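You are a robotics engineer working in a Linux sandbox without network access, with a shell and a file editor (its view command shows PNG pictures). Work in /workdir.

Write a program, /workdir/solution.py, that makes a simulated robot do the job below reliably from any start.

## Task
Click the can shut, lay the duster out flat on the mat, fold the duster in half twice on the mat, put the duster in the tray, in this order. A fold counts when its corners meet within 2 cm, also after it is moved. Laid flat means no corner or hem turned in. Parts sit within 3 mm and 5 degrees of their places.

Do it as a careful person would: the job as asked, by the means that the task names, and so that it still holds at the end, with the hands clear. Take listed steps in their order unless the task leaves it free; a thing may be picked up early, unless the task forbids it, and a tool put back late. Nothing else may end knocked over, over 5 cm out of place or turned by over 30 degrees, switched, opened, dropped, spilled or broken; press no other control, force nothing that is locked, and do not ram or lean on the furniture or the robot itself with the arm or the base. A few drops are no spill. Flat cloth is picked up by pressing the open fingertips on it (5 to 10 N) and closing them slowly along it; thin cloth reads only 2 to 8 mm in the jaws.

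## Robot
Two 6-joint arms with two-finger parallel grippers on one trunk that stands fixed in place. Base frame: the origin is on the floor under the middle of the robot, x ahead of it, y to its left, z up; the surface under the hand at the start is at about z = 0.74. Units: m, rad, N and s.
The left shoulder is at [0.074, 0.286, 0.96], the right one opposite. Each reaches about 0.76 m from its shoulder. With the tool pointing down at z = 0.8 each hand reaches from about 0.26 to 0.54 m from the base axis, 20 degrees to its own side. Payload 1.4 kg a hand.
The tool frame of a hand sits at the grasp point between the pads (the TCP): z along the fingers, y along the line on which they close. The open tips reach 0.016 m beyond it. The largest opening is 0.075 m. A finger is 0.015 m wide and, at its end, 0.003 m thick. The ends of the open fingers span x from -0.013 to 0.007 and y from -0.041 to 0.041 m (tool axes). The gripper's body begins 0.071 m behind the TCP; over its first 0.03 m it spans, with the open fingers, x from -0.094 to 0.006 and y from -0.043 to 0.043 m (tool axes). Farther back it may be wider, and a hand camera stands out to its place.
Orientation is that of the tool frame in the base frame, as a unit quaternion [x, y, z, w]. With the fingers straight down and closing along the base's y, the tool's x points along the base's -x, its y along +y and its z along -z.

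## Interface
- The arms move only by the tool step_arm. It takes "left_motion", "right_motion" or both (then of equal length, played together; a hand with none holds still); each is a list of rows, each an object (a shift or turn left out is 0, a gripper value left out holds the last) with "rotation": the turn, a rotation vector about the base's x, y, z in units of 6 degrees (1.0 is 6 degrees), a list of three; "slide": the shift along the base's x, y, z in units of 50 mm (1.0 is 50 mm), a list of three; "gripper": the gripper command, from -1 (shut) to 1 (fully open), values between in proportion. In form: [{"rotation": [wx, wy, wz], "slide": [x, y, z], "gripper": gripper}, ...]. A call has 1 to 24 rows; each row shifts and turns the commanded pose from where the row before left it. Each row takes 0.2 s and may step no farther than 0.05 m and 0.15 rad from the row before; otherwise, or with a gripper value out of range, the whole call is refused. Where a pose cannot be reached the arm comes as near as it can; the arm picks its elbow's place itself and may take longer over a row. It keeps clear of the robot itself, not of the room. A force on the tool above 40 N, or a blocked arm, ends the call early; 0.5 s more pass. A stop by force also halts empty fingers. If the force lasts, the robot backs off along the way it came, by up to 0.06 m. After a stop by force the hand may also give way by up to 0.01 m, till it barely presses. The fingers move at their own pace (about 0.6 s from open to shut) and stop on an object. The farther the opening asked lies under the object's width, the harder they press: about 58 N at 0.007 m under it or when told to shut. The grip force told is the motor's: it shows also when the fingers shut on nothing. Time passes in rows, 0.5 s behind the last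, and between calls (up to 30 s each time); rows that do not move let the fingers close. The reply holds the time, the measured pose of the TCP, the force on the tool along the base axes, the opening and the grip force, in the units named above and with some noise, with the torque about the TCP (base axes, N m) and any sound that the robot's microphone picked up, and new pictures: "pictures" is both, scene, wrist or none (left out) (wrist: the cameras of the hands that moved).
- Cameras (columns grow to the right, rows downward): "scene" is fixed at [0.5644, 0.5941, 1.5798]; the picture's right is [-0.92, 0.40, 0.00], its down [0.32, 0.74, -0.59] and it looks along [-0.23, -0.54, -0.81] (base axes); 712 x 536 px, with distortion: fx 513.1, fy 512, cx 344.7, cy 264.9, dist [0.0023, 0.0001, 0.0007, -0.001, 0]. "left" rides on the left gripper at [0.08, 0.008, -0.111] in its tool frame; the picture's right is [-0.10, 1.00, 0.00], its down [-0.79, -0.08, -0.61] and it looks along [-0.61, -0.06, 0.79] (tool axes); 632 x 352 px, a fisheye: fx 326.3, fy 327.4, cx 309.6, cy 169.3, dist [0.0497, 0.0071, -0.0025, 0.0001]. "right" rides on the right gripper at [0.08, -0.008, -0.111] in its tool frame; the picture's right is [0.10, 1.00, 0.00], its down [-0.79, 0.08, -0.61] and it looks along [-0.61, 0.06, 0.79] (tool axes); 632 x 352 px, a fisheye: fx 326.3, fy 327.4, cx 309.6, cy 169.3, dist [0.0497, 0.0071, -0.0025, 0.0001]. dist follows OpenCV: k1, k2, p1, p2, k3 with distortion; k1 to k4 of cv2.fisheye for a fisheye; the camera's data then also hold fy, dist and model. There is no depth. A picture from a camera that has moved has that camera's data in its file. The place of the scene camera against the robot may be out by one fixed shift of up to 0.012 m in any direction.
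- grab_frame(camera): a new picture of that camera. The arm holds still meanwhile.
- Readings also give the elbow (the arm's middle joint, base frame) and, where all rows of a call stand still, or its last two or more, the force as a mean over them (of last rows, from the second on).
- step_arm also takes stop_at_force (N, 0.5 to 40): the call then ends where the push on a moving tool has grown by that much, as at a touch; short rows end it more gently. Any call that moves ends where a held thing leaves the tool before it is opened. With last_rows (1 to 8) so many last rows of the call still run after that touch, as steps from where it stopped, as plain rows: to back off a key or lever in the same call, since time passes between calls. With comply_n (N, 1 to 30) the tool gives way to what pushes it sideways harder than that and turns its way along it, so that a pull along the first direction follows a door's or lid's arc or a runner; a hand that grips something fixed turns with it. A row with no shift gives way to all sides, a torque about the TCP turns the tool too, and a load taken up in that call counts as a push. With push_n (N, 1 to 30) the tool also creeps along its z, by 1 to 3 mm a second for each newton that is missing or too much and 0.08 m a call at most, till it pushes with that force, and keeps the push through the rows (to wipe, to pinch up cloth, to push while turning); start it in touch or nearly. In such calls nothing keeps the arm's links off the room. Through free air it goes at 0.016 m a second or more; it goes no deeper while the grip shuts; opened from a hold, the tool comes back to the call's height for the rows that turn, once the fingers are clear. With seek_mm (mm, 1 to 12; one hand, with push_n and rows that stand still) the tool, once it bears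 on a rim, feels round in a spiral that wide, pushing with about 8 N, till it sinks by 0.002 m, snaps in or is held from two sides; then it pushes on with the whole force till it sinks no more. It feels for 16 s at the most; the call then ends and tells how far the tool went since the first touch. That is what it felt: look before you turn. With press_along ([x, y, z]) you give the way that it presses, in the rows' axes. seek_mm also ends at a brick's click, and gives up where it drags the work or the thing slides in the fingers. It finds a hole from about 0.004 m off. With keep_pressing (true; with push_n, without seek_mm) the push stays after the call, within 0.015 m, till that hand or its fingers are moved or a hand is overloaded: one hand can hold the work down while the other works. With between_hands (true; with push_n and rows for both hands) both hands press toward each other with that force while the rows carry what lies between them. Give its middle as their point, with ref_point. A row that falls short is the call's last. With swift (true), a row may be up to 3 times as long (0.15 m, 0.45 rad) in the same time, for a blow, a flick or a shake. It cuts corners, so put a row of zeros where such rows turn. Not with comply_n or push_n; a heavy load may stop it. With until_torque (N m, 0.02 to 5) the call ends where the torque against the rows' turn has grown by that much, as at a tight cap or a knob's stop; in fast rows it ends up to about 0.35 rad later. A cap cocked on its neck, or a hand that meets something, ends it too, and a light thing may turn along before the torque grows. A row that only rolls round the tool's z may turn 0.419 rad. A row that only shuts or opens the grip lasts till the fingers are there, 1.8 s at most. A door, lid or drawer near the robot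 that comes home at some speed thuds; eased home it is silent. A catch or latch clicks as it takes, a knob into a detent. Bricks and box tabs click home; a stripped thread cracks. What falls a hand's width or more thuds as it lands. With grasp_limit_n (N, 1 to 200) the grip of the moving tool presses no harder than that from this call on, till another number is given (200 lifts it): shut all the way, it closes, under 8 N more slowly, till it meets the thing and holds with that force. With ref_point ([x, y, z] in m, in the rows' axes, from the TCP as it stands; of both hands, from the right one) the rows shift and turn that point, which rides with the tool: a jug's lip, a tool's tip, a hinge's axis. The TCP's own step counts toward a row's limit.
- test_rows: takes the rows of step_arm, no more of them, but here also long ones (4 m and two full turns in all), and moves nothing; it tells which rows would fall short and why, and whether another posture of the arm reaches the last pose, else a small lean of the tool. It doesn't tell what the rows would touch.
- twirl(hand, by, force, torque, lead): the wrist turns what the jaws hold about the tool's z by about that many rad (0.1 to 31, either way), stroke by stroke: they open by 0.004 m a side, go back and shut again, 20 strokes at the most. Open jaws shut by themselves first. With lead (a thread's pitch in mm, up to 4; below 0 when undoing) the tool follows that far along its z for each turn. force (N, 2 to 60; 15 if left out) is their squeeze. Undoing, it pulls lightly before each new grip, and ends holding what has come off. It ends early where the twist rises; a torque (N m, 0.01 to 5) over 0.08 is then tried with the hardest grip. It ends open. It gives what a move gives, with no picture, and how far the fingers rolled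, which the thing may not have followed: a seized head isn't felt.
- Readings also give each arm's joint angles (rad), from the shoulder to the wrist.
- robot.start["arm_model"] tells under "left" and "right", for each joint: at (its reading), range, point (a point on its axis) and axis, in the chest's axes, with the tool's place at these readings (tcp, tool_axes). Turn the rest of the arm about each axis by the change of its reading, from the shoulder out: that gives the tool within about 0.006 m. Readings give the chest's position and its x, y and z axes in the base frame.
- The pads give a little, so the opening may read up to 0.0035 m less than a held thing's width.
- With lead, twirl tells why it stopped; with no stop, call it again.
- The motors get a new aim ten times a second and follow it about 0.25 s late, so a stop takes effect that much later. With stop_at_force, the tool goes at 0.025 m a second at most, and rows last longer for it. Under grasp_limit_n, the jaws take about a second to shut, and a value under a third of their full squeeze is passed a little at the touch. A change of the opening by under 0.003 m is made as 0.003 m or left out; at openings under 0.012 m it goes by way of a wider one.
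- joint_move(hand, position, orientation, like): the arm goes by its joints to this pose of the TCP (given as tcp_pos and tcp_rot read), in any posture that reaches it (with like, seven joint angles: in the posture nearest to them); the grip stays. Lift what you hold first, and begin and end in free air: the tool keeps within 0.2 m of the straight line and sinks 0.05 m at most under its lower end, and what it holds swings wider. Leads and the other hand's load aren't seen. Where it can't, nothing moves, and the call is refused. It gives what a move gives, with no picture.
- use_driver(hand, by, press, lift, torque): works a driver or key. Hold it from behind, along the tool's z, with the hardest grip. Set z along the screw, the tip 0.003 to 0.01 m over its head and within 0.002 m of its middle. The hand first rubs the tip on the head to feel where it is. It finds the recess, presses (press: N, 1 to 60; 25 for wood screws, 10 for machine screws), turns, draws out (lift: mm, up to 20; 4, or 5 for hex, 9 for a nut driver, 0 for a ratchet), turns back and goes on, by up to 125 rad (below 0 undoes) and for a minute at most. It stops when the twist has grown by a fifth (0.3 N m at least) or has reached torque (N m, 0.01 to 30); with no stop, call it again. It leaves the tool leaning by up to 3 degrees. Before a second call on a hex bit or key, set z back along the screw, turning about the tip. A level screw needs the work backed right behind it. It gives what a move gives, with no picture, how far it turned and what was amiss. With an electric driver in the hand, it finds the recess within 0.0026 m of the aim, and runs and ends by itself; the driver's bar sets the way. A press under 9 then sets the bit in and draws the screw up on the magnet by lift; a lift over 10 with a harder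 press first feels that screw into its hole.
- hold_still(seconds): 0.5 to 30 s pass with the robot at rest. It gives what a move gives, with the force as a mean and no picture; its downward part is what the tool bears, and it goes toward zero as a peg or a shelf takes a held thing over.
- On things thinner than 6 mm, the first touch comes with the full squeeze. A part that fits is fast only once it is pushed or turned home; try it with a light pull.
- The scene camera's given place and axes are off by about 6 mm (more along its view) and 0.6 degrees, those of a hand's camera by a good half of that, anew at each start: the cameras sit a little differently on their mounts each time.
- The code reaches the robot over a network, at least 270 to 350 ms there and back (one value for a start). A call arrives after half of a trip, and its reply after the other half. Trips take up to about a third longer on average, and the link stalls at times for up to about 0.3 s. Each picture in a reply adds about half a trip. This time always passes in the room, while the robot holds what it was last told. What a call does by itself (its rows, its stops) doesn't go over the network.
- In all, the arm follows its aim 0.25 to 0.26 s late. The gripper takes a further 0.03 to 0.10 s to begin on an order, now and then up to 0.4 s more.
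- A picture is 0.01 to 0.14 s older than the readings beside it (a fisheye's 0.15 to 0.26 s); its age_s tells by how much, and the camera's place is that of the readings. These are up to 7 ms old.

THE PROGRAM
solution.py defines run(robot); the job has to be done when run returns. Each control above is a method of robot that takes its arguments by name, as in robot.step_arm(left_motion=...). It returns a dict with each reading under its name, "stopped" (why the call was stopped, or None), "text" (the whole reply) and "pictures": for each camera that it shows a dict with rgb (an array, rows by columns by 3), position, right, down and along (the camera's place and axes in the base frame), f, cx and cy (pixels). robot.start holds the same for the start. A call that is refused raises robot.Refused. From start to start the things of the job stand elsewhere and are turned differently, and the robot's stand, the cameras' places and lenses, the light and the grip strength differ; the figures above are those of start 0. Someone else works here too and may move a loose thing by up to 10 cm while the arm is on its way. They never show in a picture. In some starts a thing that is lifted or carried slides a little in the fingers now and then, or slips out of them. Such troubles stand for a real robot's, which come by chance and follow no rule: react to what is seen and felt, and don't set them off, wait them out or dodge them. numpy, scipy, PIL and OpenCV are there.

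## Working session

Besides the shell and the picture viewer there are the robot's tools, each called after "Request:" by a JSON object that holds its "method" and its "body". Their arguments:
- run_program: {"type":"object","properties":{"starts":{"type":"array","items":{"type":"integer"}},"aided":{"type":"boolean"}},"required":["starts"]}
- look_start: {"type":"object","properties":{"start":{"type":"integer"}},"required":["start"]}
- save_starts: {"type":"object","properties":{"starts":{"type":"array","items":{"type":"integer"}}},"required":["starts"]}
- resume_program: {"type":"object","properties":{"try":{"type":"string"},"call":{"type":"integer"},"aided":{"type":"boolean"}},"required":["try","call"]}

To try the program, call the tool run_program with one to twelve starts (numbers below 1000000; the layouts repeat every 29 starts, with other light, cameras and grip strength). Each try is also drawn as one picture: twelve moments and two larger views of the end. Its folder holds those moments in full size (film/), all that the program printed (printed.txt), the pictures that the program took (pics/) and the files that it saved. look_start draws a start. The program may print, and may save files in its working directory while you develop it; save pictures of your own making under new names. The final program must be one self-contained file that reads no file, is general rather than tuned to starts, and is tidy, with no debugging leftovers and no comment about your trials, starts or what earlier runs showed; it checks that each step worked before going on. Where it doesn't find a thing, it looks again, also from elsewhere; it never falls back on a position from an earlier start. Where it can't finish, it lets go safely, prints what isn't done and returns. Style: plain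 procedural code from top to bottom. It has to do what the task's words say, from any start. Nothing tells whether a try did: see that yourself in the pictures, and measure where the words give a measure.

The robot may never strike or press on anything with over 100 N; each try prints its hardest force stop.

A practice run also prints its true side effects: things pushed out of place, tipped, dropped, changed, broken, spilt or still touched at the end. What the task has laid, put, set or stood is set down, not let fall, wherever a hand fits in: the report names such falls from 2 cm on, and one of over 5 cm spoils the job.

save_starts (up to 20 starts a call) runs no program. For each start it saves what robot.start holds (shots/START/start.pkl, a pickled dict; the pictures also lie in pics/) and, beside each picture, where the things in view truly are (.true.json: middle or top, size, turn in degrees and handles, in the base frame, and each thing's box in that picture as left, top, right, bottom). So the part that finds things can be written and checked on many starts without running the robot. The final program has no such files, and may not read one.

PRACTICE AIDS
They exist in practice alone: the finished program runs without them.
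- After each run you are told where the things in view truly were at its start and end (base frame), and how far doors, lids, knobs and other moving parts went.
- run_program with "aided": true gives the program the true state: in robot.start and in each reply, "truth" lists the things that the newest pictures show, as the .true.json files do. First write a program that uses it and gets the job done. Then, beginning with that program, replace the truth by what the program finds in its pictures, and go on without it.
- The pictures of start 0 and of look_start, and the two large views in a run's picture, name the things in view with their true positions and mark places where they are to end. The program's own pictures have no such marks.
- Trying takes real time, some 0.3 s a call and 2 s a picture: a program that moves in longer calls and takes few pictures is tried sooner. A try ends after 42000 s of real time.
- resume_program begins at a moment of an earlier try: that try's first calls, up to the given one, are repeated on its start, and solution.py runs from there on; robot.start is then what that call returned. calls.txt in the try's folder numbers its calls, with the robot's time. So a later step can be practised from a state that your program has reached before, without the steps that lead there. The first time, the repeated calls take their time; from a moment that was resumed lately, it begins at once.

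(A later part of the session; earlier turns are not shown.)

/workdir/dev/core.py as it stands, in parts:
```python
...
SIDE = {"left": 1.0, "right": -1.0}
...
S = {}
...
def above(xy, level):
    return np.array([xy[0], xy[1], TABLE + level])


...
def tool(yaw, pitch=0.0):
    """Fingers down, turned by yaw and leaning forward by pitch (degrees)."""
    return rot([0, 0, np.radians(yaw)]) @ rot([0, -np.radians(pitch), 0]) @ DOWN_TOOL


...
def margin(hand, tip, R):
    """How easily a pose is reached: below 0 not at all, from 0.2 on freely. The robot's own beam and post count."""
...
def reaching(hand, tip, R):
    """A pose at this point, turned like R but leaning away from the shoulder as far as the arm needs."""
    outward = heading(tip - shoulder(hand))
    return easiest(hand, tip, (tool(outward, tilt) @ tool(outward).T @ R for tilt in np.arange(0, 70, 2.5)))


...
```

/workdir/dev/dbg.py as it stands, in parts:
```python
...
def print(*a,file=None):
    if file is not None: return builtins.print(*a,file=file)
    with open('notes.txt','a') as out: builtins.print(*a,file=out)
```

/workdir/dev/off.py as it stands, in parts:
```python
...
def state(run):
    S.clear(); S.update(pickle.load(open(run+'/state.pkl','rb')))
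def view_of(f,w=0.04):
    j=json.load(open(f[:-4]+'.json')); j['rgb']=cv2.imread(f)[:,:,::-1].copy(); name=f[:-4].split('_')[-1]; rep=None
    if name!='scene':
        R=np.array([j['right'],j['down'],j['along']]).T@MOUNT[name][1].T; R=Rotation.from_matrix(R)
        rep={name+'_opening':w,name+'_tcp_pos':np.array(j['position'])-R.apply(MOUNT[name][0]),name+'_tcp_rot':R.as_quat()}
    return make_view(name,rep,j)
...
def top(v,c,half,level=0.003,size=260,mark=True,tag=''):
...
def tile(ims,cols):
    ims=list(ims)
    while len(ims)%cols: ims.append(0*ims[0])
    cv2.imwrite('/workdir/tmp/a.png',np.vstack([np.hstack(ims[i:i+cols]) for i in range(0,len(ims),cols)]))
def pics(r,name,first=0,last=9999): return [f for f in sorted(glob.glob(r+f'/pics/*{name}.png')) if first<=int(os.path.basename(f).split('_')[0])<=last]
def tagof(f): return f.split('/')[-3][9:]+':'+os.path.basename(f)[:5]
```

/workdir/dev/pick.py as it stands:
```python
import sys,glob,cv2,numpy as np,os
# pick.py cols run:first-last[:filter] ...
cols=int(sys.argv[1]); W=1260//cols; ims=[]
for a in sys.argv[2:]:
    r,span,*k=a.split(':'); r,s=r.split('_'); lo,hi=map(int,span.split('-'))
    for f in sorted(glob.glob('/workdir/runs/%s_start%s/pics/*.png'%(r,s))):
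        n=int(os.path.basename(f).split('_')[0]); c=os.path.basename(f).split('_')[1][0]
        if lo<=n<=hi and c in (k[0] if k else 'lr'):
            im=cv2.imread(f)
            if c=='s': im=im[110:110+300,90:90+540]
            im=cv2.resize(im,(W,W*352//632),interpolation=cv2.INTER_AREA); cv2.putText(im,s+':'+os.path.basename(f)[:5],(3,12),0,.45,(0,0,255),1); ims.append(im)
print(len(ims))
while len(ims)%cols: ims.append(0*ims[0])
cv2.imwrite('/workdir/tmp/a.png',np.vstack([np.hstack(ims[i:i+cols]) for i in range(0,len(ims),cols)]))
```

View /workdir/tmp/a.png

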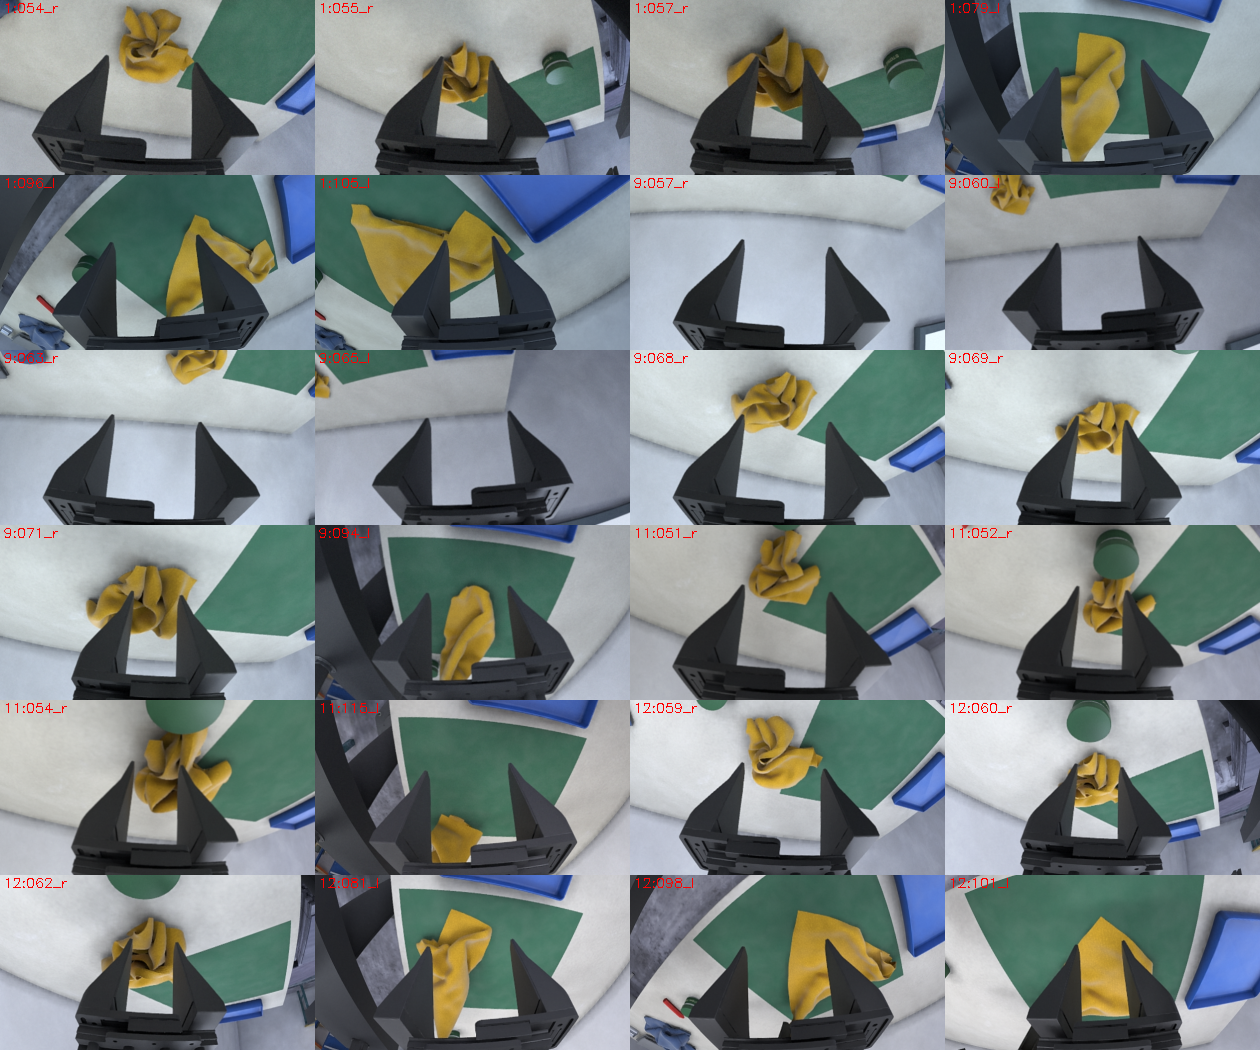

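```bash
cd /workdir/dev; cat > tops.py <<'P'
exec(open('off.py').read())
# tops.py cols run_start:n,n,n ...
ims=[]; cols=int(sys.argv[1])
for a in sys.argv[2:]:
    r,ns=a.split(':'); r='/workdir/runs/%s_start%s'%tuple(r.split('_')); state(r)
    for n in ns.split(','):
        f=pics(r,'',int(n))[0]; v=view_of(f)
        ims.append(top(v,S['mat'][:2]+[-0.01,0],0.21,size=1260//cols,mark=True,tag=tagof(f)))
tile(ims,cols)
P
python3 tops.py 5 069_11:182,208,234,273,297 069_9:177,178,181,183 069_1:104; cp ../tmp/a.png ../tmp/b.png; python3 pick.py 2 069_11:198-198:s 069_11:256-256:s; python3 -c "
import cv2,numpy as np
cv2.imwrite('/workdir/tmp/a.png',np.vstack([cv2.imread('/workdir/tmp/b.png'),cv2.imread('/workdir/tmp/a.png')]))"
```

```text
2
```

View /workdir/tmp/a.png

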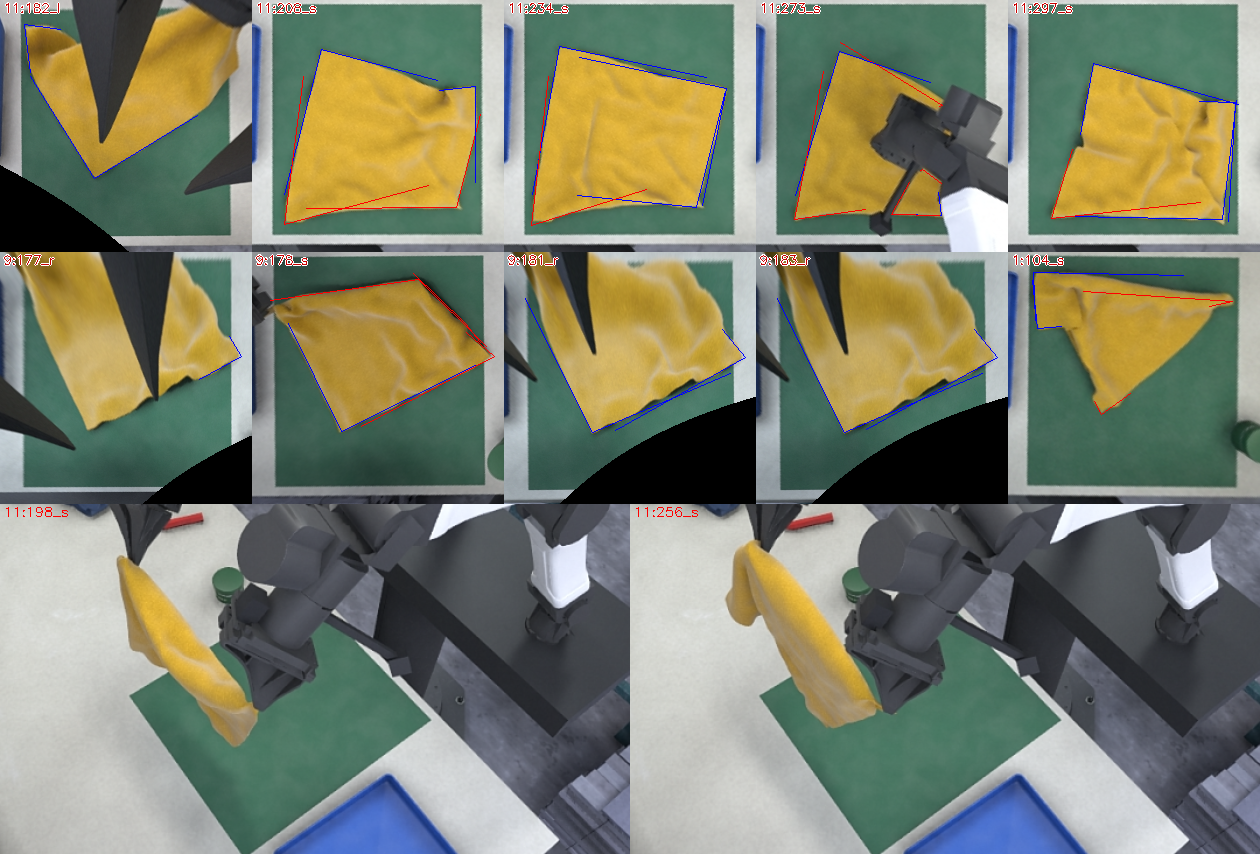

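```bash
cd /workdir/dev; cat > t8.py <<'P'
exec(open('off.py').read())
state('/workdir/runs/069_start7')
for my in (0.005,0.105,0.205):
  for x,z in ((0.19,0.3),(0.22,0.3),(0.25,0.3),(0.62,0.3),(0.66,0.3),(0.69,0.3),(0.72,0.3)):
    o=[]
    for toe in (35,20):
      for h,s in SIDE.items():
        p,R=reaching(h,above((x,my+s*0.137),z),tool(-s*toe)); o.append('%s%d m%.2f t%.0f'%(h[0],toe,margin(h,p,R),np.degrees(np.arccos(-R[2,2]))))
    print(my,x,' | '.join(o))
P
python3 t8.py; grep -h "lay_out" ../runs/069_start7/log.txt | tail -5 | cut -c1-150
```

```text
0.005 0.19 l35 m0.08 t15 | r35 m0.13 t15 | l20 m0.15 t20 | r20 m0.22 t23
0.005 0.22 l35 m0.18 t20 | r35 m0.22 t20 | l20 m0.22 t23 | r20 m0.22 t20
0.005 0.25 l35 m0.24 t23 | r35 m0.20 t18 | l20 m0.24 t23 | r20 m0.20 t18
0.005 0.62 l35 m0.24 t50 | r35 m0.21 t48 | l20 m0.22 t50 | r20 m0.28 t50
0.005 0.66 l35 m0.25 t58 | r35 m0.22 t55 | l20 m0.23 t58 | r20 m0.20 t55
0.005 0.69 l35 m0.22 t63 | r35 m0.27 t63 | l20 m0.20 t63 | r20 m0.26 t63
0.005 0.72 l35 m0.18 t68 | r35 m0.23 t68 | l20 m0.16 t68 | r20 m0.21 t68
0.105 0.19 l35 m-0.42 t0 | r35 m0.22 t18 | l20 m-0.48 t0 | r20 m0.23 t18
0.105 0.22 l35 m-0.11 t2 | r35 m0.22 t18 | l20 m-0.12 t2 | r20 m0.23 t18
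0.105 0.25 l35 m0.06 t15 | r35 m0.22 t18 | l20 m0.01 t13 | r20 m0.22 t18
0.105 0.62 l35 m0.21 t45 | r35 m0.22 t55 | l20 m0.26 t48 | r20 m0.21 t55
0.105 0.66 l35 m0.22 t52 | r35 m0.22 t63 | l20 m0.27 t55 | r20 m0.22 t63
0.105 0.69 l35 m0.28 t60 | r35 m0.19 t68 | l20 m0.24 t60 | r20 m0.18 t68
0.105 0.72 l35 m0.23 t65 | r35 m-0.01 t68 | l20 m0.20 t65 | r20 m-0.02 t68
0.205 0.19 l35 m-0.07 t13 | r35 m0.23 t20 | l20 m-0.15 t2 | r20 m0.25 t20
0.205 0.22 l35 m0.05 t18 | r35 m0.21 t20 | l20 m-0.03 t10 | r20 m0.23 t20
0.205 0.25 l35 m0.20 t25 | r35 m0.26 t23 | l20 m0.10 t18 | r20 m0.21 t20
0.205 0.62 l35 m0.25 t45 | r35 m0.21 t65 | l20 m0.20 t45 | r20 m0.21 t65
0.205 0.66 l35 m0.26 t52 | r35 m0.04 t68 | l20 m0.21 t52 | r20 m0.05 t68
0.205 0.69 l35 m0.23 t58 | r35 m-0.14 t68 | l20 m0.27 t60 | r20 m-0.14 t68
0.205 0.72 l35 m0.27 t65 | r35 m-0.33 t68 | l20 m0.23 t65 | r20 m-0.33 t68
386 sweep<lay_out l [280 344 148] d[11  0  3] y-37 p-1 r-1.1 f[ 0  1 -2] o1.8 r [290  85 140] d[ 1  8 27] y36 p5 r1.7 f[-1 -1 -2] o1.6  
389 sweep<lay_out l [383 344 344] d[ 7  5 -1] y-33 p20 r17.3 f[-3  0 -3] o1.8 r [388  78 335] d[ 2  1 32] y38 p40 r9.6 f[ 0  2 -1] o1.6  
391 sweep<lay_out l [516 347 330] d[14  8 -2] y-32 p24 r19.3 f[-4 -1 -3] o2.1 r [519  76 347] d[11 -1 16] y37 p58 r4.3 f[-3 -1 -1] o1.6  
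396 sweep<lay_out l [370 346  82] d[10  8  2] y-36 p-0 r-1.3 f[ 2 -2 -1] o1.8 r [382  74  93] d[-2  0  7] y35 p11 r3.2 f[-4 -3 -1] o1.6  
399 sweep<lay_out l [242 346  12] d[8 9 0] y-35 p0 r-1.9 f[ 2 -2 -2] o1.8 r [254  75   2] d[-4 -1 15] y35 p0 r0.5 f[2 4 2] o1.6  
```

```bash
cd /workdir/dev; wc -l *.py | tail -60; cat m.sh; cat core.py
```

```text
    52 dbg.py
    20 e1.py
    13 e10.py
    40 e11.py
    29 e12.py
    39 e13.py
    48 e14.py
     8 e15.py
    13 e16.py
     4 e17.py
    15 e18.py
    31 e19.py
    19 e2.py
     8 e20.py
    17 e21.py
    12 e22.py
    33 e23.py
    10 e24.py
     5 e25.py
    20 e26.py
    10 e27.py
     8 e28.py
     8 e29.py
    27 e3.py
     7 e30.py
    16 e31.py
    21 e32.py
    16 e4.py
    21 e5.py
    21 e6.py
    10 e7.py
    28 e8.py
    14 e9.py
   169 fold.py
   172 fold_mid.py
   131 fold_old.py
   171 fold_two.py
     9 high.py
    23 laid.py
    11 last.py
    51 off.py
     4 ov.py
    14 pick.py
    96 see.py
    17 sheet.py
     7 t1.py
     8 t2.py
     5 t3.py
    18 t4.py
     9 t5.py
     8 t6.py
    12 t7.py
     9 t8.py
    96 things.py
     9 tops.py
    67 tray.py
     1 v.py
    51 vis0.py
     4 x.py
  3146 total
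#!/bin/bash
cd /workdir/dev; ./mk.sh core.py things.py can.py tray.py see.py cloth.py fold.py dbg.py "$@"
import cv2
import numpy as np
from scipy.optimize import least_squares
from scipy.spatial.transform import Rotation

HANDS = ("left", "right")
SIDE = {"left": 1.0, "right": -1.0}
OTHER = {"left": "right", "right": "left"}
UP = np.array([0.0, 0.0, 1.0])
TABLE = 0.74
OPEN = 0.075
DOWN_TOOL = np.diag([-1.0, 1.0, -1.0])
TIP = np.array([0.003, 0.0, 0.016])
ERROR_TERMS = 24

S = {}


# ---------------------------------------------------------------- geometry

def unit(v):
    v = np.asarray(v, float)
    return v / (np.linalg.norm(v) + 1e-12)


def length(v):
    return float(np.linalg.norm(v))


def rot(v):
    return cv2.Rodrigues(np.asarray(v, float))[0]


def rotvec(R):
    return Rotation.from_matrix(R).as_rotvec()


def heading(v):
    return float(np.degrees(np.arctan2(v[1], v[0])))


def direction(degrees):
    return np.array([np.cos(np.radians(degrees)), np.sin(np.radians(degrees))])


def wrap(degrees, period=360.0):
    return (degrees + period / 2) % period - period / 2


def above(xy, level):
    return np.array([xy[0], xy[1], TABLE + level])


# ---------------------------------------------------------------- arm model

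def tool(yaw, pitch=0.0):
    """Fingers down, turned by yaw and leaning forward by pitch (degrees)."""
    return rot([0, 0, np.radians(yaw)]) @ rot([0, -np.radians(pitch), 0]) @ DOWN_TOOL


def shoulder(hand):
    return np.array([0.06, 0.3 * SIDE[hand], 0.96])


def arm_chain(hand, p, R):
    """Joint points and axes for a TCP pose, and how far it is from the arm's limits."""
    upper, fore = 0.264, 0.2523
    wrist = p - 0.044 * R[:, 0] - 0.1663 * R[:, 2]
    w = wrist - shoulder(hand)
    Z = rot([0, 0, np.arctan2(w[1], w[0])])
    M = Z.T @ R @ DOWN_TOOL
    pitch, side, roll = np.arctan2(M[0, 2], M[2, 2]), -np.arcsin(np.clip(M[1, 2], -1, 1)), np.arctan2(M[1, 0], M[1, 1])
    x, z = np.hypot(w[0], w[1]) - 0.02 + 0.074 * np.sin(pitch), w[2] + 0.074 * np.cos(pitch)
    span = np.hypot(x, z)
    bend = np.arccos(np.clip((span ** 2 - upper ** 2 - fore ** 2) / (2 * upper * fore), -1, 1))
    lift = np.arctan2(x, z) - np.arctan2(fore * np.sin(bend), upper + fore * np.cos(bend))
    elbow = bend + 0.2402
    room = min((upper + fore - span) * 8, 3.054 - elbow, 1.536 - abs(pitch + np.pi - lift - elbow),
               1.536 - abs(side), 2.059 - abs(roll), lift + 1.2)
    P = Z @ rot([0, pitch, 0])
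    top = shoulder(hand) + 0.02 * Z[:, 0]
    points = [shoulder(hand), top, top + upper * Z @ [np.sin(lift), 0, np.cos(lift)], wrist + 0.074 * P[:, 2], wrist, wrist]
    return np.array(points), np.array([UP, Z[:, 1], Z[:, 1], Z[:, 1], P[:, 0], R[:, 2]]), room


def error_basis(hand, p, R):
    """Turn and shift of the tool for each kind of error: joint zeros, mounts, sag and link lengths."""
    points, axes, _ = arm_chain(hand, p, R)
    joint = np.c_[axes, np.cross(axes, p - points)]
    load = np.sum(axes * np.cross(p - 0.04 * R[:, 0] - 0.13 * R[:, 2] - points, -UP), axis=1)
    eye, none = np.eye(3), np.zeros((3, 3))
    links = np.diff(points[1:5], axis=0)
    return np.vstack([0.03 * joint,
                      0.012 * np.c_[eye, np.cross(eye, p - points[0])][:2], 0.007 * np.c_[none, eye],
                      0.008 * np.c_[R.T, none], 0.005 * np.c_[none, R.T],
                      0.1 * (joint * load[:, None])[1:5],
                      0.003 * np.c_[none, links / np.linalg.norm(links, axis=1, keepdims=True)]]).T


def read_pose(hand, reply=None):
    reply = reply or S["reply"]
    return np.array(reply[hand + "_tcp_pos"], float), Rotation.from_quat(reply[hand + "_tcp_rot"]).as_matrix()


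def to_true(hand, p, R):
    """Where the fingertips truly are when the arm reads this pose."""
    e = error_basis(hand, p, R) @ S["error"][hand]
    R = rot(e[:3]) @ R
    return p + e[3:] + R @ (TIP + S["tip"][hand]), R


def to_read(hand, tip, R):
    p, Q = tip - R @ TIP, R
    for _ in range(3):
        e = error_basis(hand, p, Q) @ S["error"][hand]
        p, Q = tip - e[3:] - R @ (TIP + S["tip"][hand]), rot(-e[:3]) @ R
    return p, Q


def pose(hand):
    return to_true(hand, *read_pose(hand))


def aim(hand):
    return to_true(hand, *S["aim"][hand])


def hand_points(tip, R, width):
    """Points on the fingers, the gripper's body and, last, the camera."""
    fingers = [(x, side * (width / 2 + 0.003 + 0.27 * s), -s) for s in (0, 0.015, 0.03, 0.05, 0.07) for side in (-1, 1)
               for x in (0.004, -0.006 - 0.45 * s, -0.016 - 0.9 * s)]
    body = [(x, y, -s) for x in (0.005, -0.045, -0.097) for y in (-0.05, 0, 0.05) for s in (0.087, 0.13, 0.18)]
    return tip + np.array(fingers + body + [(0.04, 0, -0.135), (0.08, 0, -0.121)]) @ R.T


def clearance(points, posts):
    """The least distance from points to upright posts given by their tops."""
    d = points[:, None] - posts[None]
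    d[..., 2] = np.maximum(d[..., 2], 0)
    return float(np.sqrt((d ** 2).sum(2).min())) if len(posts) else 1.0


def margin(hand, tip, R):
    """How easily a pose is reached: below 0 not at all, from 0.2 on freely. The robot's own beam and post count."""
    p, Q = to_read(hand, np.asarray(tip, float), R)
    points = hand_points(p + Q @ TIP, Q, OPEN)
    beam = np.maximum(points[:, 0] - 0.172, points[:, 2] - 0.86).min()
    post = length((points[-1] - shoulder(hand))[:2]) - 0.095
    return min(arm_chain(hand, p, Q)[2], 16 * beam, 16 * post)


def easiest(hand, tip, turns):
    """The first of these turns that the arm reaches with ease, or else the best."""
    tip, best = np.asarray(tip, float), None
    for R in turns:
        room = min(margin(hand, tip, R), 0.2)
        if best is None or room > best[0]:
            best = room, R
        if room >= 0.2:
            break
    return tip, best[1]


def posed(hand, tip, yaw, lean=0.0, most=35.0):
    """A pose at this point with both fingertips level, leaning as nearly as it can by lean."""
    return easiest(hand, tip, (tool(yaw, pitch) for pitch in sorted(np.arange(-20, most + 0.1, 2.5), key=lambda pitch: abs(pitch - lean))))


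def reaching(hand, tip, R):
    """A pose at this point, turned like R but leaning away from the shoulder as far as the arm needs."""
    outward = heading(tip - shoulder(hand))
    return easiest(hand, tip, (tool(outward, tilt) @ tool(outward).T @ R for tilt in np.arange(0, 70, 2.5)))


# ---------------------------------------------------------------- motion

def line(hand, start, goal, step=0.03, rows=None):
    """Poses along a straight way; the wrist rolls the way round that it can."""
    (p0, R0), (p1, R1) = start, goal
    y0, y1 = (heading(p - shoulder(hand)) + wrap(heading(R[:, 1]) - 90 - heading(p - shoulder(hand))) for p, R in (start, goal))
    L0, L1 = tool(y0).T @ R0, tool(y1).T @ R1
    lean = rotvec(L1 @ L0.T)
    rows = rows or max(1, int(np.ceil(max(length(p1 - p0) / step, np.hypot(length(lean), np.radians(y1 - y0)) / 0.13))))
    return [(p0 + (p1 - p0) * t, tool(y0 + (y1 - y0) * t) @ rot(lean * t) @ L0) for t in np.arange(1, rows + 1) / rows]


def play(paths, widths=None, **options):
    """Send true fingertip poses, one a row (None holds still), with the openings wanted in each row."""
    widths = widths or {}
    count = max(len(path) for path in paths.values())
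    for first in range(0, count, 24):
        motions, last = {}, min(count, first + 24)
        for hand, path in paths.items():
            rows = motions[hand + "_motion"] = []
            for k in range(first, last):
                p0, R0 = S["aim"][hand]
                p, R = to_read(hand, *path[k]) if k < len(path) and path[k] is not None else (p0, R0)
                slide, turn = p - p0, rotvec(R @ R0.T)
                slide, turn = slide * min(1, 0.0495 / (length(slide) + 1e-9)), turn * min(1, 0.148 / (length(turn) + 1e-9))
                rows.append({"slide": (slide / 0.05).tolist(), "rotation": (turn / np.radians(6)).tolist()})
                if hand in widths:
                    width = np.atleast_1d(widths[hand])
                    rows[-1]["gripper"] = float(np.clip(2 * width[min(k, len(width) - 1)] / OPEN - 1, -1, 1))
                S["aim"][hand] = p0 + slide, rot(turn) @ R0
        extra = {k: v for k, v in options.items() if k != "pictures" or last == count}
        S["reply"] = S["robot"].step_arm(**motions, **extra)
        S["heard"] += str(S["reply"].get("heard") or "")
        short = [hand for hand in paths if S["reply"]["stopped"] or hand + " hand out of reach" in S["reply"]["text"]]
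        for hand in short:
            S["aim"][hand] = read_pose(hand)
        if short:
            return False
        if "push_n" in options:
            for hand in paths:
                S["aim"][hand][0][2] = read_pose(hand)[0][2] - options["push_n"] / 800
    return True


def move(goals, step=0.04, widths=None, rest=0, **options):
    """Straight lines to the goals, all hands arriving together."""
    starts = {hand: aim(hand) for hand in goals}
    rows = max(len(line(hand, starts[hand], goals[hand], step)) for hand in goals)
    return play({hand: line(hand, starts[hand], goals[hand], rows=rows) + [None] * rest for hand in goals}, widths, **options)


def shift(hands, offset, step=0.03, **options):
    return move({hand: (aim(hand)[0] + offset, aim(hand)[1]) for hand in hands}, step, **options)


def grip(hands, widths, **options):
    return play({hand: [None] * len(widths) for hand in hands}, {hand: widths for hand in hands}, **options)


def opening(hand):
    return S["reply"][hand + "_opening"]


def height(hand):
    return pose(hand)[0][2] - TABLE


def blocked(hand):
    """Whether something holds the hand up."""
    return aim(hand)[0][2] - pose(hand)[0][2] < -0.022 or S["reply"][hand + "_wrist_force"][2] > 16


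def settle(places, tolerance=0.002, tries=3, loose=0.008):
    """Make up for the joints' friction till the fingertips read at these places."""
    for _ in range(tries):
        off = {hand: places[hand] - pose(hand)[0] for hand in places}
        if not tolerance < max(map(length, off.values())) < 0.035 or any(map(blocked, places)):
            break
        if not move({hand: (aim(hand)[0] + off[hand], aim(hand)[1]) for hand in places}, 0.012, rest=1):
            return False
    return max(length(places[hand] - pose(hand)[0]) for hand in places) < loose


def lower(hand, p, R, **options):
    """Come down the last few centimetres onto a point, straight from above."""
    return (margin(hand, p, R) > 0.05 and move({hand: (p + 0.02 * UP, R)}, 0.015, rest=1, **options)
            and settle({hand: p + 0.018 * UP}, 0.003, 2, loose=0.015) and not blocked(hand)
            and shift([hand], -0.016 * UP, 0.006, rest=1) and settle({hand: p}))


def travel(goals, level=0.12, widths=None, **options):
    """Go to the goals over the top of everything on the table."""
    paths = {}
    for hand, (p, R) in goals.items():
        here = aim(hand)
        rise, over = (reaching(hand, above(q, level), Q) if q[2] < TABLE + level - 0.01 else (q, Q) for q, Q in (here, (p, R)))
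        paths[hand] = line(hand, here, rise, 0.035) + line(hand, rise, over, 0.045) + line(hand, over, (p, R), 0.025) + [None] * 2
    arrived = play(paths, widths, **options)
    for hand, goal in goals.items():
        if length(pose(hand)[0] - aim(hand)[0]) > 0.012 and margin(hand, *goal) > 0.05:
            S["aim"][hand] = read_pose(hand)[0], S["aim"][hand][1]
    return arrived


def shut(hands, rows=3, **options):
    """Close the fingers; true if each hand then holds something."""
    grip(hands, list(np.linspace(max(map(opening, hands)), 0, rows + 1)[1:]), **options)
    for _ in range(3):
        if S["reply"]["stopped"]:
            grip(hands, [0], **options)
    return holding(hands)


def holding(hands):
    return all(0.0003 < opening(hand) < 0.018 for hand in hands)


# ---------------------------------------------------------------- cameras

def lens(cam):
    return np.array([cam["f"], cam.get("fy", cam["f"])]), np.array([cam["cx"], cam["cy"]]), np.array(cam.get("dist", [0.0] * 5), float)


def rays(cam, pixels):
    """Unit rays through pixels, in the camera's own axes."""
    f, centre, dist = lens(cam)
    m = (np.asarray(pixels, float).reshape(-1, 2) - centre) / f
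    if cam.get("model") == "fisheye":
        bent = angle = np.linalg.norm(m, axis=1) + 1e-9
        for _ in range(6):
            angle = bent / np.polyval(np.r_[dist[3::-1], 1], angle ** 2)
        return np.c_[m * (np.sin(angle) / bent)[:, None], np.cos(angle)]
    d = np.c_[cv2.undistortPoints(m[:, None], np.eye(3), dist)[:, 0], np.ones(len(m))] if len(m) else np.zeros((0, 3))
    return d / np.linalg.norm(d, axis=1, keepdims=True)


def pixels_of(cam, d):
    """Pixels of directions given in the camera's own axes."""
    f, centre, dist = lens(cam)
    if cam.get("model") == "fisheye":
        r = np.hypot(d[:, 0], d[:, 1]) + 1e-12
        angle = np.minimum(np.arctan2(r, d[:, 2]), 1.6)
        return d[:, :2] * (angle * np.polyval(np.r_[dist[3::-1], 1], angle ** 2) / r)[:, None] * f + centre
    x, y = np.clip(d[:, :2] / np.maximum(d[:, 2:], 1e-3), -2, 2).T
    r2 = x * x + y * y
    k = 1 + dist[0] * r2 + dist[1] * r2 ** 2 + dist[4] * r2 ** 3
    return np.c_[x * k + 2 * dist[2] * x * y + dist[3] * (r2 + 2 * x * x),
                 y * k + 2 * dist[3] * x * y + dist[2] * (r2 + 2 * y * y)] * f + centre


def camera_pose(view, e=None):
    """The camera's true place and axes."""
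    if e is None:
        e = view["basis"] @ S["error"][view["name"]]
    E = rot(e[:3])
    return view["pivot"] + e[3:] + E @ (view["position"] - view["pivot"]), E @ view["axes"]


def project(view, points):
    place, axes = camera_pose(view)
    return pixels_of(view, (np.asarray(points, float).reshape(-1, 3) - place) @ axes)


def on_plane(view, pixels, level=0.0):
    """Where pixels lie on a level plane at this height over the table."""
    place, axes = camera_pose(view)
    d = rays(view, pixels) @ axes.T
    return place[:2] + d[:, :2] * ((TABLE + level - place[2]) / np.minimum(d[:, 2], -0.02))[:, None]


def sample(image, pixels):
    q = np.asarray(pixels, np.float32)
    flat = q.reshape(len(q), -1, 2)
    return cv2.remap(image, flat, None, cv2.INTER_LINEAR, borderMode=cv2.BORDER_REPLICATE).reshape(q.shape[:-1] + image.shape[2:])


def make_view(name, reply, picture):
    """A picture with what is needed to place it, in white-balanced log colours."""
    view = dict(picture, name=name, position=np.array(picture["position"], float))
    u, _, vt = np.linalg.svd(np.array([picture["right"], picture["down"], picture["along"]], float).T)
    view["axes"] = u @ vt
    if name == "scene":
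        view["pivot"], view["basis"] = view["position"], np.diag([0.01] * 3 + [0.01] * 3)
    else:
        view["pivot"], view["tool"] = read_pose(name, reply)
        view["basis"], view["opening"] = error_basis(name, view["pivot"], view["tool"]), reply[name + "_opening"]
    x = cv2.GaussianBlur(picture["rgb"].astype(np.float32), (0, 0), 0.8) + 4
    top = x.max(2)
    pale = (x.min(2) > 0.75 * top) & (top > np.percentile(top, 60)) & (top < 250)
    if name not in S["white"] and pale.sum() > 2000:
        S["white"][name] = np.median(x[pale], axis=0)
    white = S["white"].get(name, np.ones(3, np.float32))
    view["log"] = np.log(x * (white.mean() / white)).astype(np.float32)
    return view


def colour(log, name):
    r, g, b = log.transpose(2, 0, 1)
    if name == "green":
        return (g - r > 0.3) & (g - b > 0.08)
    if name == "greenish":
        return (g - r > 0.08) & (g - b > 0.06)
    if name == "blue":
        return (b - r > 0.55) & (b - g > 0.35)
    return (r - b > 0.33) & (r - g > 0.03) & (r - g < 0.6) & (g - b > 0.17)


def overhead(view, centre, half, level, cell):
    """The picture spread on a level plane: the places of the cells, their colours and which of them it covers."""
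    steps = np.arange(-half, half, cell)
    grid = np.stack(np.meshgrid(steps, steps, indexing="ij"), -1) + centre[:2]
    pixels = project(view, np.c_[grid.reshape(-1, 2), np.full(len(steps) ** 2, TABLE + level)]).reshape(grid.shape)
    return grid, sample(view["log"], pixels), np.all((pixels > 1) & (pixels < np.array(view["log"].shape[1::-1]) - 2), axis=-1)


def blobs(mask, smallest):
    """The connected parts of a mask, largest first."""
    count, labels, stats, _ = cv2.connectedComponentsWithStats(mask.astype(np.uint8))
    return [labels == i for i in np.argsort(-stats[1:, 4]) + 1 if stats[i, 4] >= smallest]


def tidy(mask, size=3):
    return cv2.morphologyEx(mask.astype(np.uint8), cv2.MORPH_OPEN, np.ones((size, size), np.uint8)) > 0


def outline(mask):
    """Border pixels of a mask, and the outward direction at each."""
    contours, _ = cv2.findContours(mask.astype(np.uint8), cv2.RETR_LIST, cv2.CHAIN_APPROX_NONE)
    if not contours:
        return np.zeros((0, 2)), np.zeros((0, 2))
    p = np.vstack(contours)[:, 0]
    soft = cv2.GaussianBlur(mask.astype(np.float32), (0, 0), 2.5)
    n = -np.c_[cv2.Sobel(soft, -1, 1, 0)[p[:, 1], p[:, 0]], cv2.Sobel(soft, -1, 0, 1)[p[:, 1], p[:, 0]]]
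    inside = (p.min(1) > 5) & (p[:, 0] < mask.shape[1] - 6) & (p[:, 1] < mask.shape[0] - 6)
    return p[inside].astype(float), (n / (np.linalg.norm(n, axis=1, keepdims=True) + 1e-9))[inside]


def table_border(view, mask):
    """Exact pixels of a dark mask's border where the pale table lies behind it."""
    p, n = outline(mask)
    if not len(p):
        return p
    t = np.arange(-3, 5.1, 0.5)
    r, g, b = sample(view["log"], p[:, None] + n[:, None] * t[:, None]).transpose(2, 0, 1)
    good = (np.abs(r - g)[:, -1] < 0.1) & (np.abs(b - g)[:, -1] < 0.12) & (r[:, -1] - r[:, 0] > 0.7)
    v = np.exp(r)
    share = np.clip((v[:, -1:] - v) / (v[:, -1:] - v[:, :1] + 1e-6), 0, 1)
    return (p + n * (t[0] - 0.25 + 0.5 * share.sum(1))[:, None])[good]


# ---------------------------------------------------------------- calibration on the mat's edges

def mat_corners(mat=None):
    x, y, turn, a, b = S["mat"] if mat is None else mat
    return np.array([[a, b], [-a, b], [-a, -b], [a, -b]]) @ rot([0, 0, turn])[:2, :2].T + [x, y]


def mat_pixels(view):
    parts = blobs(tidy(colour(view["log"], "green"), 5), 600)
    if not parts:
        return np.zeros((0, 2))
    return table_border(view, np.any([m for m in parts if m.sum() > 0.2 * parts[0].sum()], axis=0))


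def edge_misfit(view, x, sides=None):
    """Pixel distances from the seen mat edge to the model; x is the camera's error, then the mat."""
    place, axes = camera_pose(view, x[:6])
    d = view["edge"] @ axes.T
    a = np.c_[mat_corners(x[6:]), np.full(4, TABLE)] - place
    b = np.roll(a, -1, axis=0)
    n = np.cross(a, b)
    n /= np.linalg.norm(n, axis=1, keepdims=True)
    off = d @ n.T
    if sides is None:
        a, b = (v / np.linalg.norm(v, axis=1, keepdims=True) for v in (a, b))
        beyond = np.maximum(0, np.maximum(-d @ np.cross(n, a).T, -d @ np.cross(b, n).T))
        sides = np.argmin(np.hypot(off, beyond), axis=1)
    return off[np.arange(len(d)), sides] * view["f"], sides


def calibrate(scales=(3.0, 1.5)):
    """Fit the mat, the scene camera and both arms' errors to all mat edges seen so far."""
    spans = {"scene": slice(5, 11), "left": slice(11, 11 + ERROR_TERMS), "right": slice(11 + ERROR_TERMS, None)}
    for scale in scales:
        x = np.r_[S["mat"], S["error"]["scene"], S["error"]["left"], S["error"]["right"]]
        prior = np.r_[np.full(5, 1 / 0.03 ** 2), np.ones(len(x) - 5)]
        H, g = np.diag(prior), prior * (x - np.r_[S["mat_seen"], np.zeros(len(x) - 5)])
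        for view in S["edges"]:
            local = np.r_[view["basis"] @ S["error"][view["name"]], S["mat"]]
            r, sides = edge_misfit(view, local)
            J = np.array([edge_misfit(view, local + 1e-5 * e, sides)[0] - r for e in np.eye(11)]).T / 1e-5
            A = np.zeros((len(r), len(x)))
            A[:, :5], A[:, spans[view["name"]]] = J[:, 6:], J[:, :6] @ view["basis"]
            w = (2.0 if view["name"] == "scene" else 0.25) / (1 + (r / scale) ** 2)
            H, g = H + A.T @ (A * w[:, None]), g + A.T @ (w * r)
        x -= np.linalg.solve(H, g)
        S["mat"] = x[:5]
        S["error"] = {name: x[span] for name, span in spans.items()}


def remember_edges(view):
    edge = mat_pixels(view)
    if len(edge) >= 40:
        edge = edge[np.linspace(0, len(edge) - 1, 200 if view["name"] == "scene" else 48).astype(int)]
        S["edges"].append(dict({k: view[k] for k in ("name", "position", "axes", "pivot", "basis", "f")}, edge=rays(view, edge)))


def views(learn=True):
    """The pictures of the last reply; the mat's edges in them refine the calibration."""
    found = {name: make_view(name, S["reply"], picture) for name, picture in S["reply"].get("pictures", {}).items()}
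    if learn:
        for name in HANDS:
            if name in found:
                remember_edges(found[name])
        calibrate()
    return found


def look(name="scene"):
    return make_view(name, S["reply"], S["robot"].grab_frame(camera=name)["pictures"][name])


def find_fingertips(hand, shots):
    """How far the fingertips lie from where the hand's camera expects them."""
    view = shots[0]
    bright = np.max([2.5 * np.exp(v["log"].max(2)) - 1.5 * np.exp(v["log"].min(2)) for v in shots], axis=0)

    def expected(offset):
        tips = view["pivot"] + (offset + [[0.0065, -0.0388, 0.0135], [0.0065, 0.0388, 0.0135]]) @ view["tool"].T
        return pixels_of(view, (tips - view["position"]) @ view["axes"])

    seen = []
    for u, v in np.round(expected(np.zeros(3))).astype(int):
        patch = cv2.resize(bright[v - 30:v + 45, u - 30:u + 30], None, fx=4, fy=4, interpolation=cv2.INTER_LINEAR)
        dark = blobs(patch < 0.6 * np.percentile(patch, 5) + 0.4 * np.percentile(patch, 50), 1000)
        if not dark or dark[0][0].any():
            return np.zeros(3)
        rows, columns = np.nonzero(dark[0])
        seen.append([u - 30.4 + columns[rows < rows.min() + 8].mean() / 4, v - 30.4 + rows.min() / 4])
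    fit = least_squares(lambda d: np.r_[(expected(d) - seen).ravel(), d / 0.008], np.zeros(3))
    return fit.x if length(fit.x) < 0.015 else np.zeros(3)


def begin(robot):
    S.clear()
    S.update(robot=robot, reply=robot.start, edges=[], white={}, heard="", bite={}, tip={hand: np.zeros(3) for hand in HANDS},
             error={"scene": np.zeros(6), "left": np.zeros(ERROR_TERMS), "right": np.zeros(ERROR_TERMS)})
    S["aim"] = {hand: read_pose(hand) for hand in HANDS}


def find_mat(view):
    if len(mat_pixels(view)) < 200:
        return False
    points = on_plane(view, outline(blobs(tidy(colour(view["log"], "green"), 7), 1)[0])[0])
    centre, size, turn = cv2.minAreaRect(points.astype(np.float32))
    if abs(wrap(turn, 180)) > 45:
        size = size[::-1]
    S["mat"] = S["mat_seen"] = np.r_[centre, np.radians(wrap(turn, 90)), np.array(size) / 2]
    remember_edges(view)
    calibrate((30, 10, 3))
    return True


def parked(hand):
    return np.array([0.22, 0.41 * SIDE[hand], 0.97]), tool(20 * SIDE[hand])


def park(hands=HANDS):
    """Bring the open hands out of the scene camera's way; an arm that is stuck draws back a little first."""
    for _ in range(3):
        if travel({hand: parked(hand) for hand in hands}, widths={hand: OPEN for hand in hands}):
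            break
        for hand in hands:
            p, R = pose(hand)
            move({hand: reaching(hand, p + 0.04 * unit(above(shoulder(hand) + [0.25, 0, 0], 0.25) - p), R)})


def survey():
    """Find the mat, then view it with both hands to learn where the arms truly are."""
    park()
    if not find_mat(look()):
        return False
    x, y = S["mat"][:2]
    shots = {hand: [] for hand in HANDS}
    plan = [((-0.20, 0.20, 0.22), 35, 0), ((-0.02, 0.20, 0.13), 75, 10), ((-0.17, 0.13, 0.11), 5, 15), ((-0.10, 0.17, 0.20), 45, 25)]
    for (dx, dy, level), yaw, pitch in plan:
        move({hand: posed(hand, above((max(x + dx, 0.23), y + dy * SIDE[hand]), level), -yaw * SIDE[hand], pitch) for hand in HANDS},
             0.048, rest=2, pictures="wrist")
        for hand, view in views(False).items():
            shots[hand].append(view)
            remember_edges(view)
    calibrate((40, 20, 10, 5, 3, 1.5, 1.5))
    for hand in HANDS:
        S["tip"][hand] = find_fingertips(hand, shots[hand])
    return True
```

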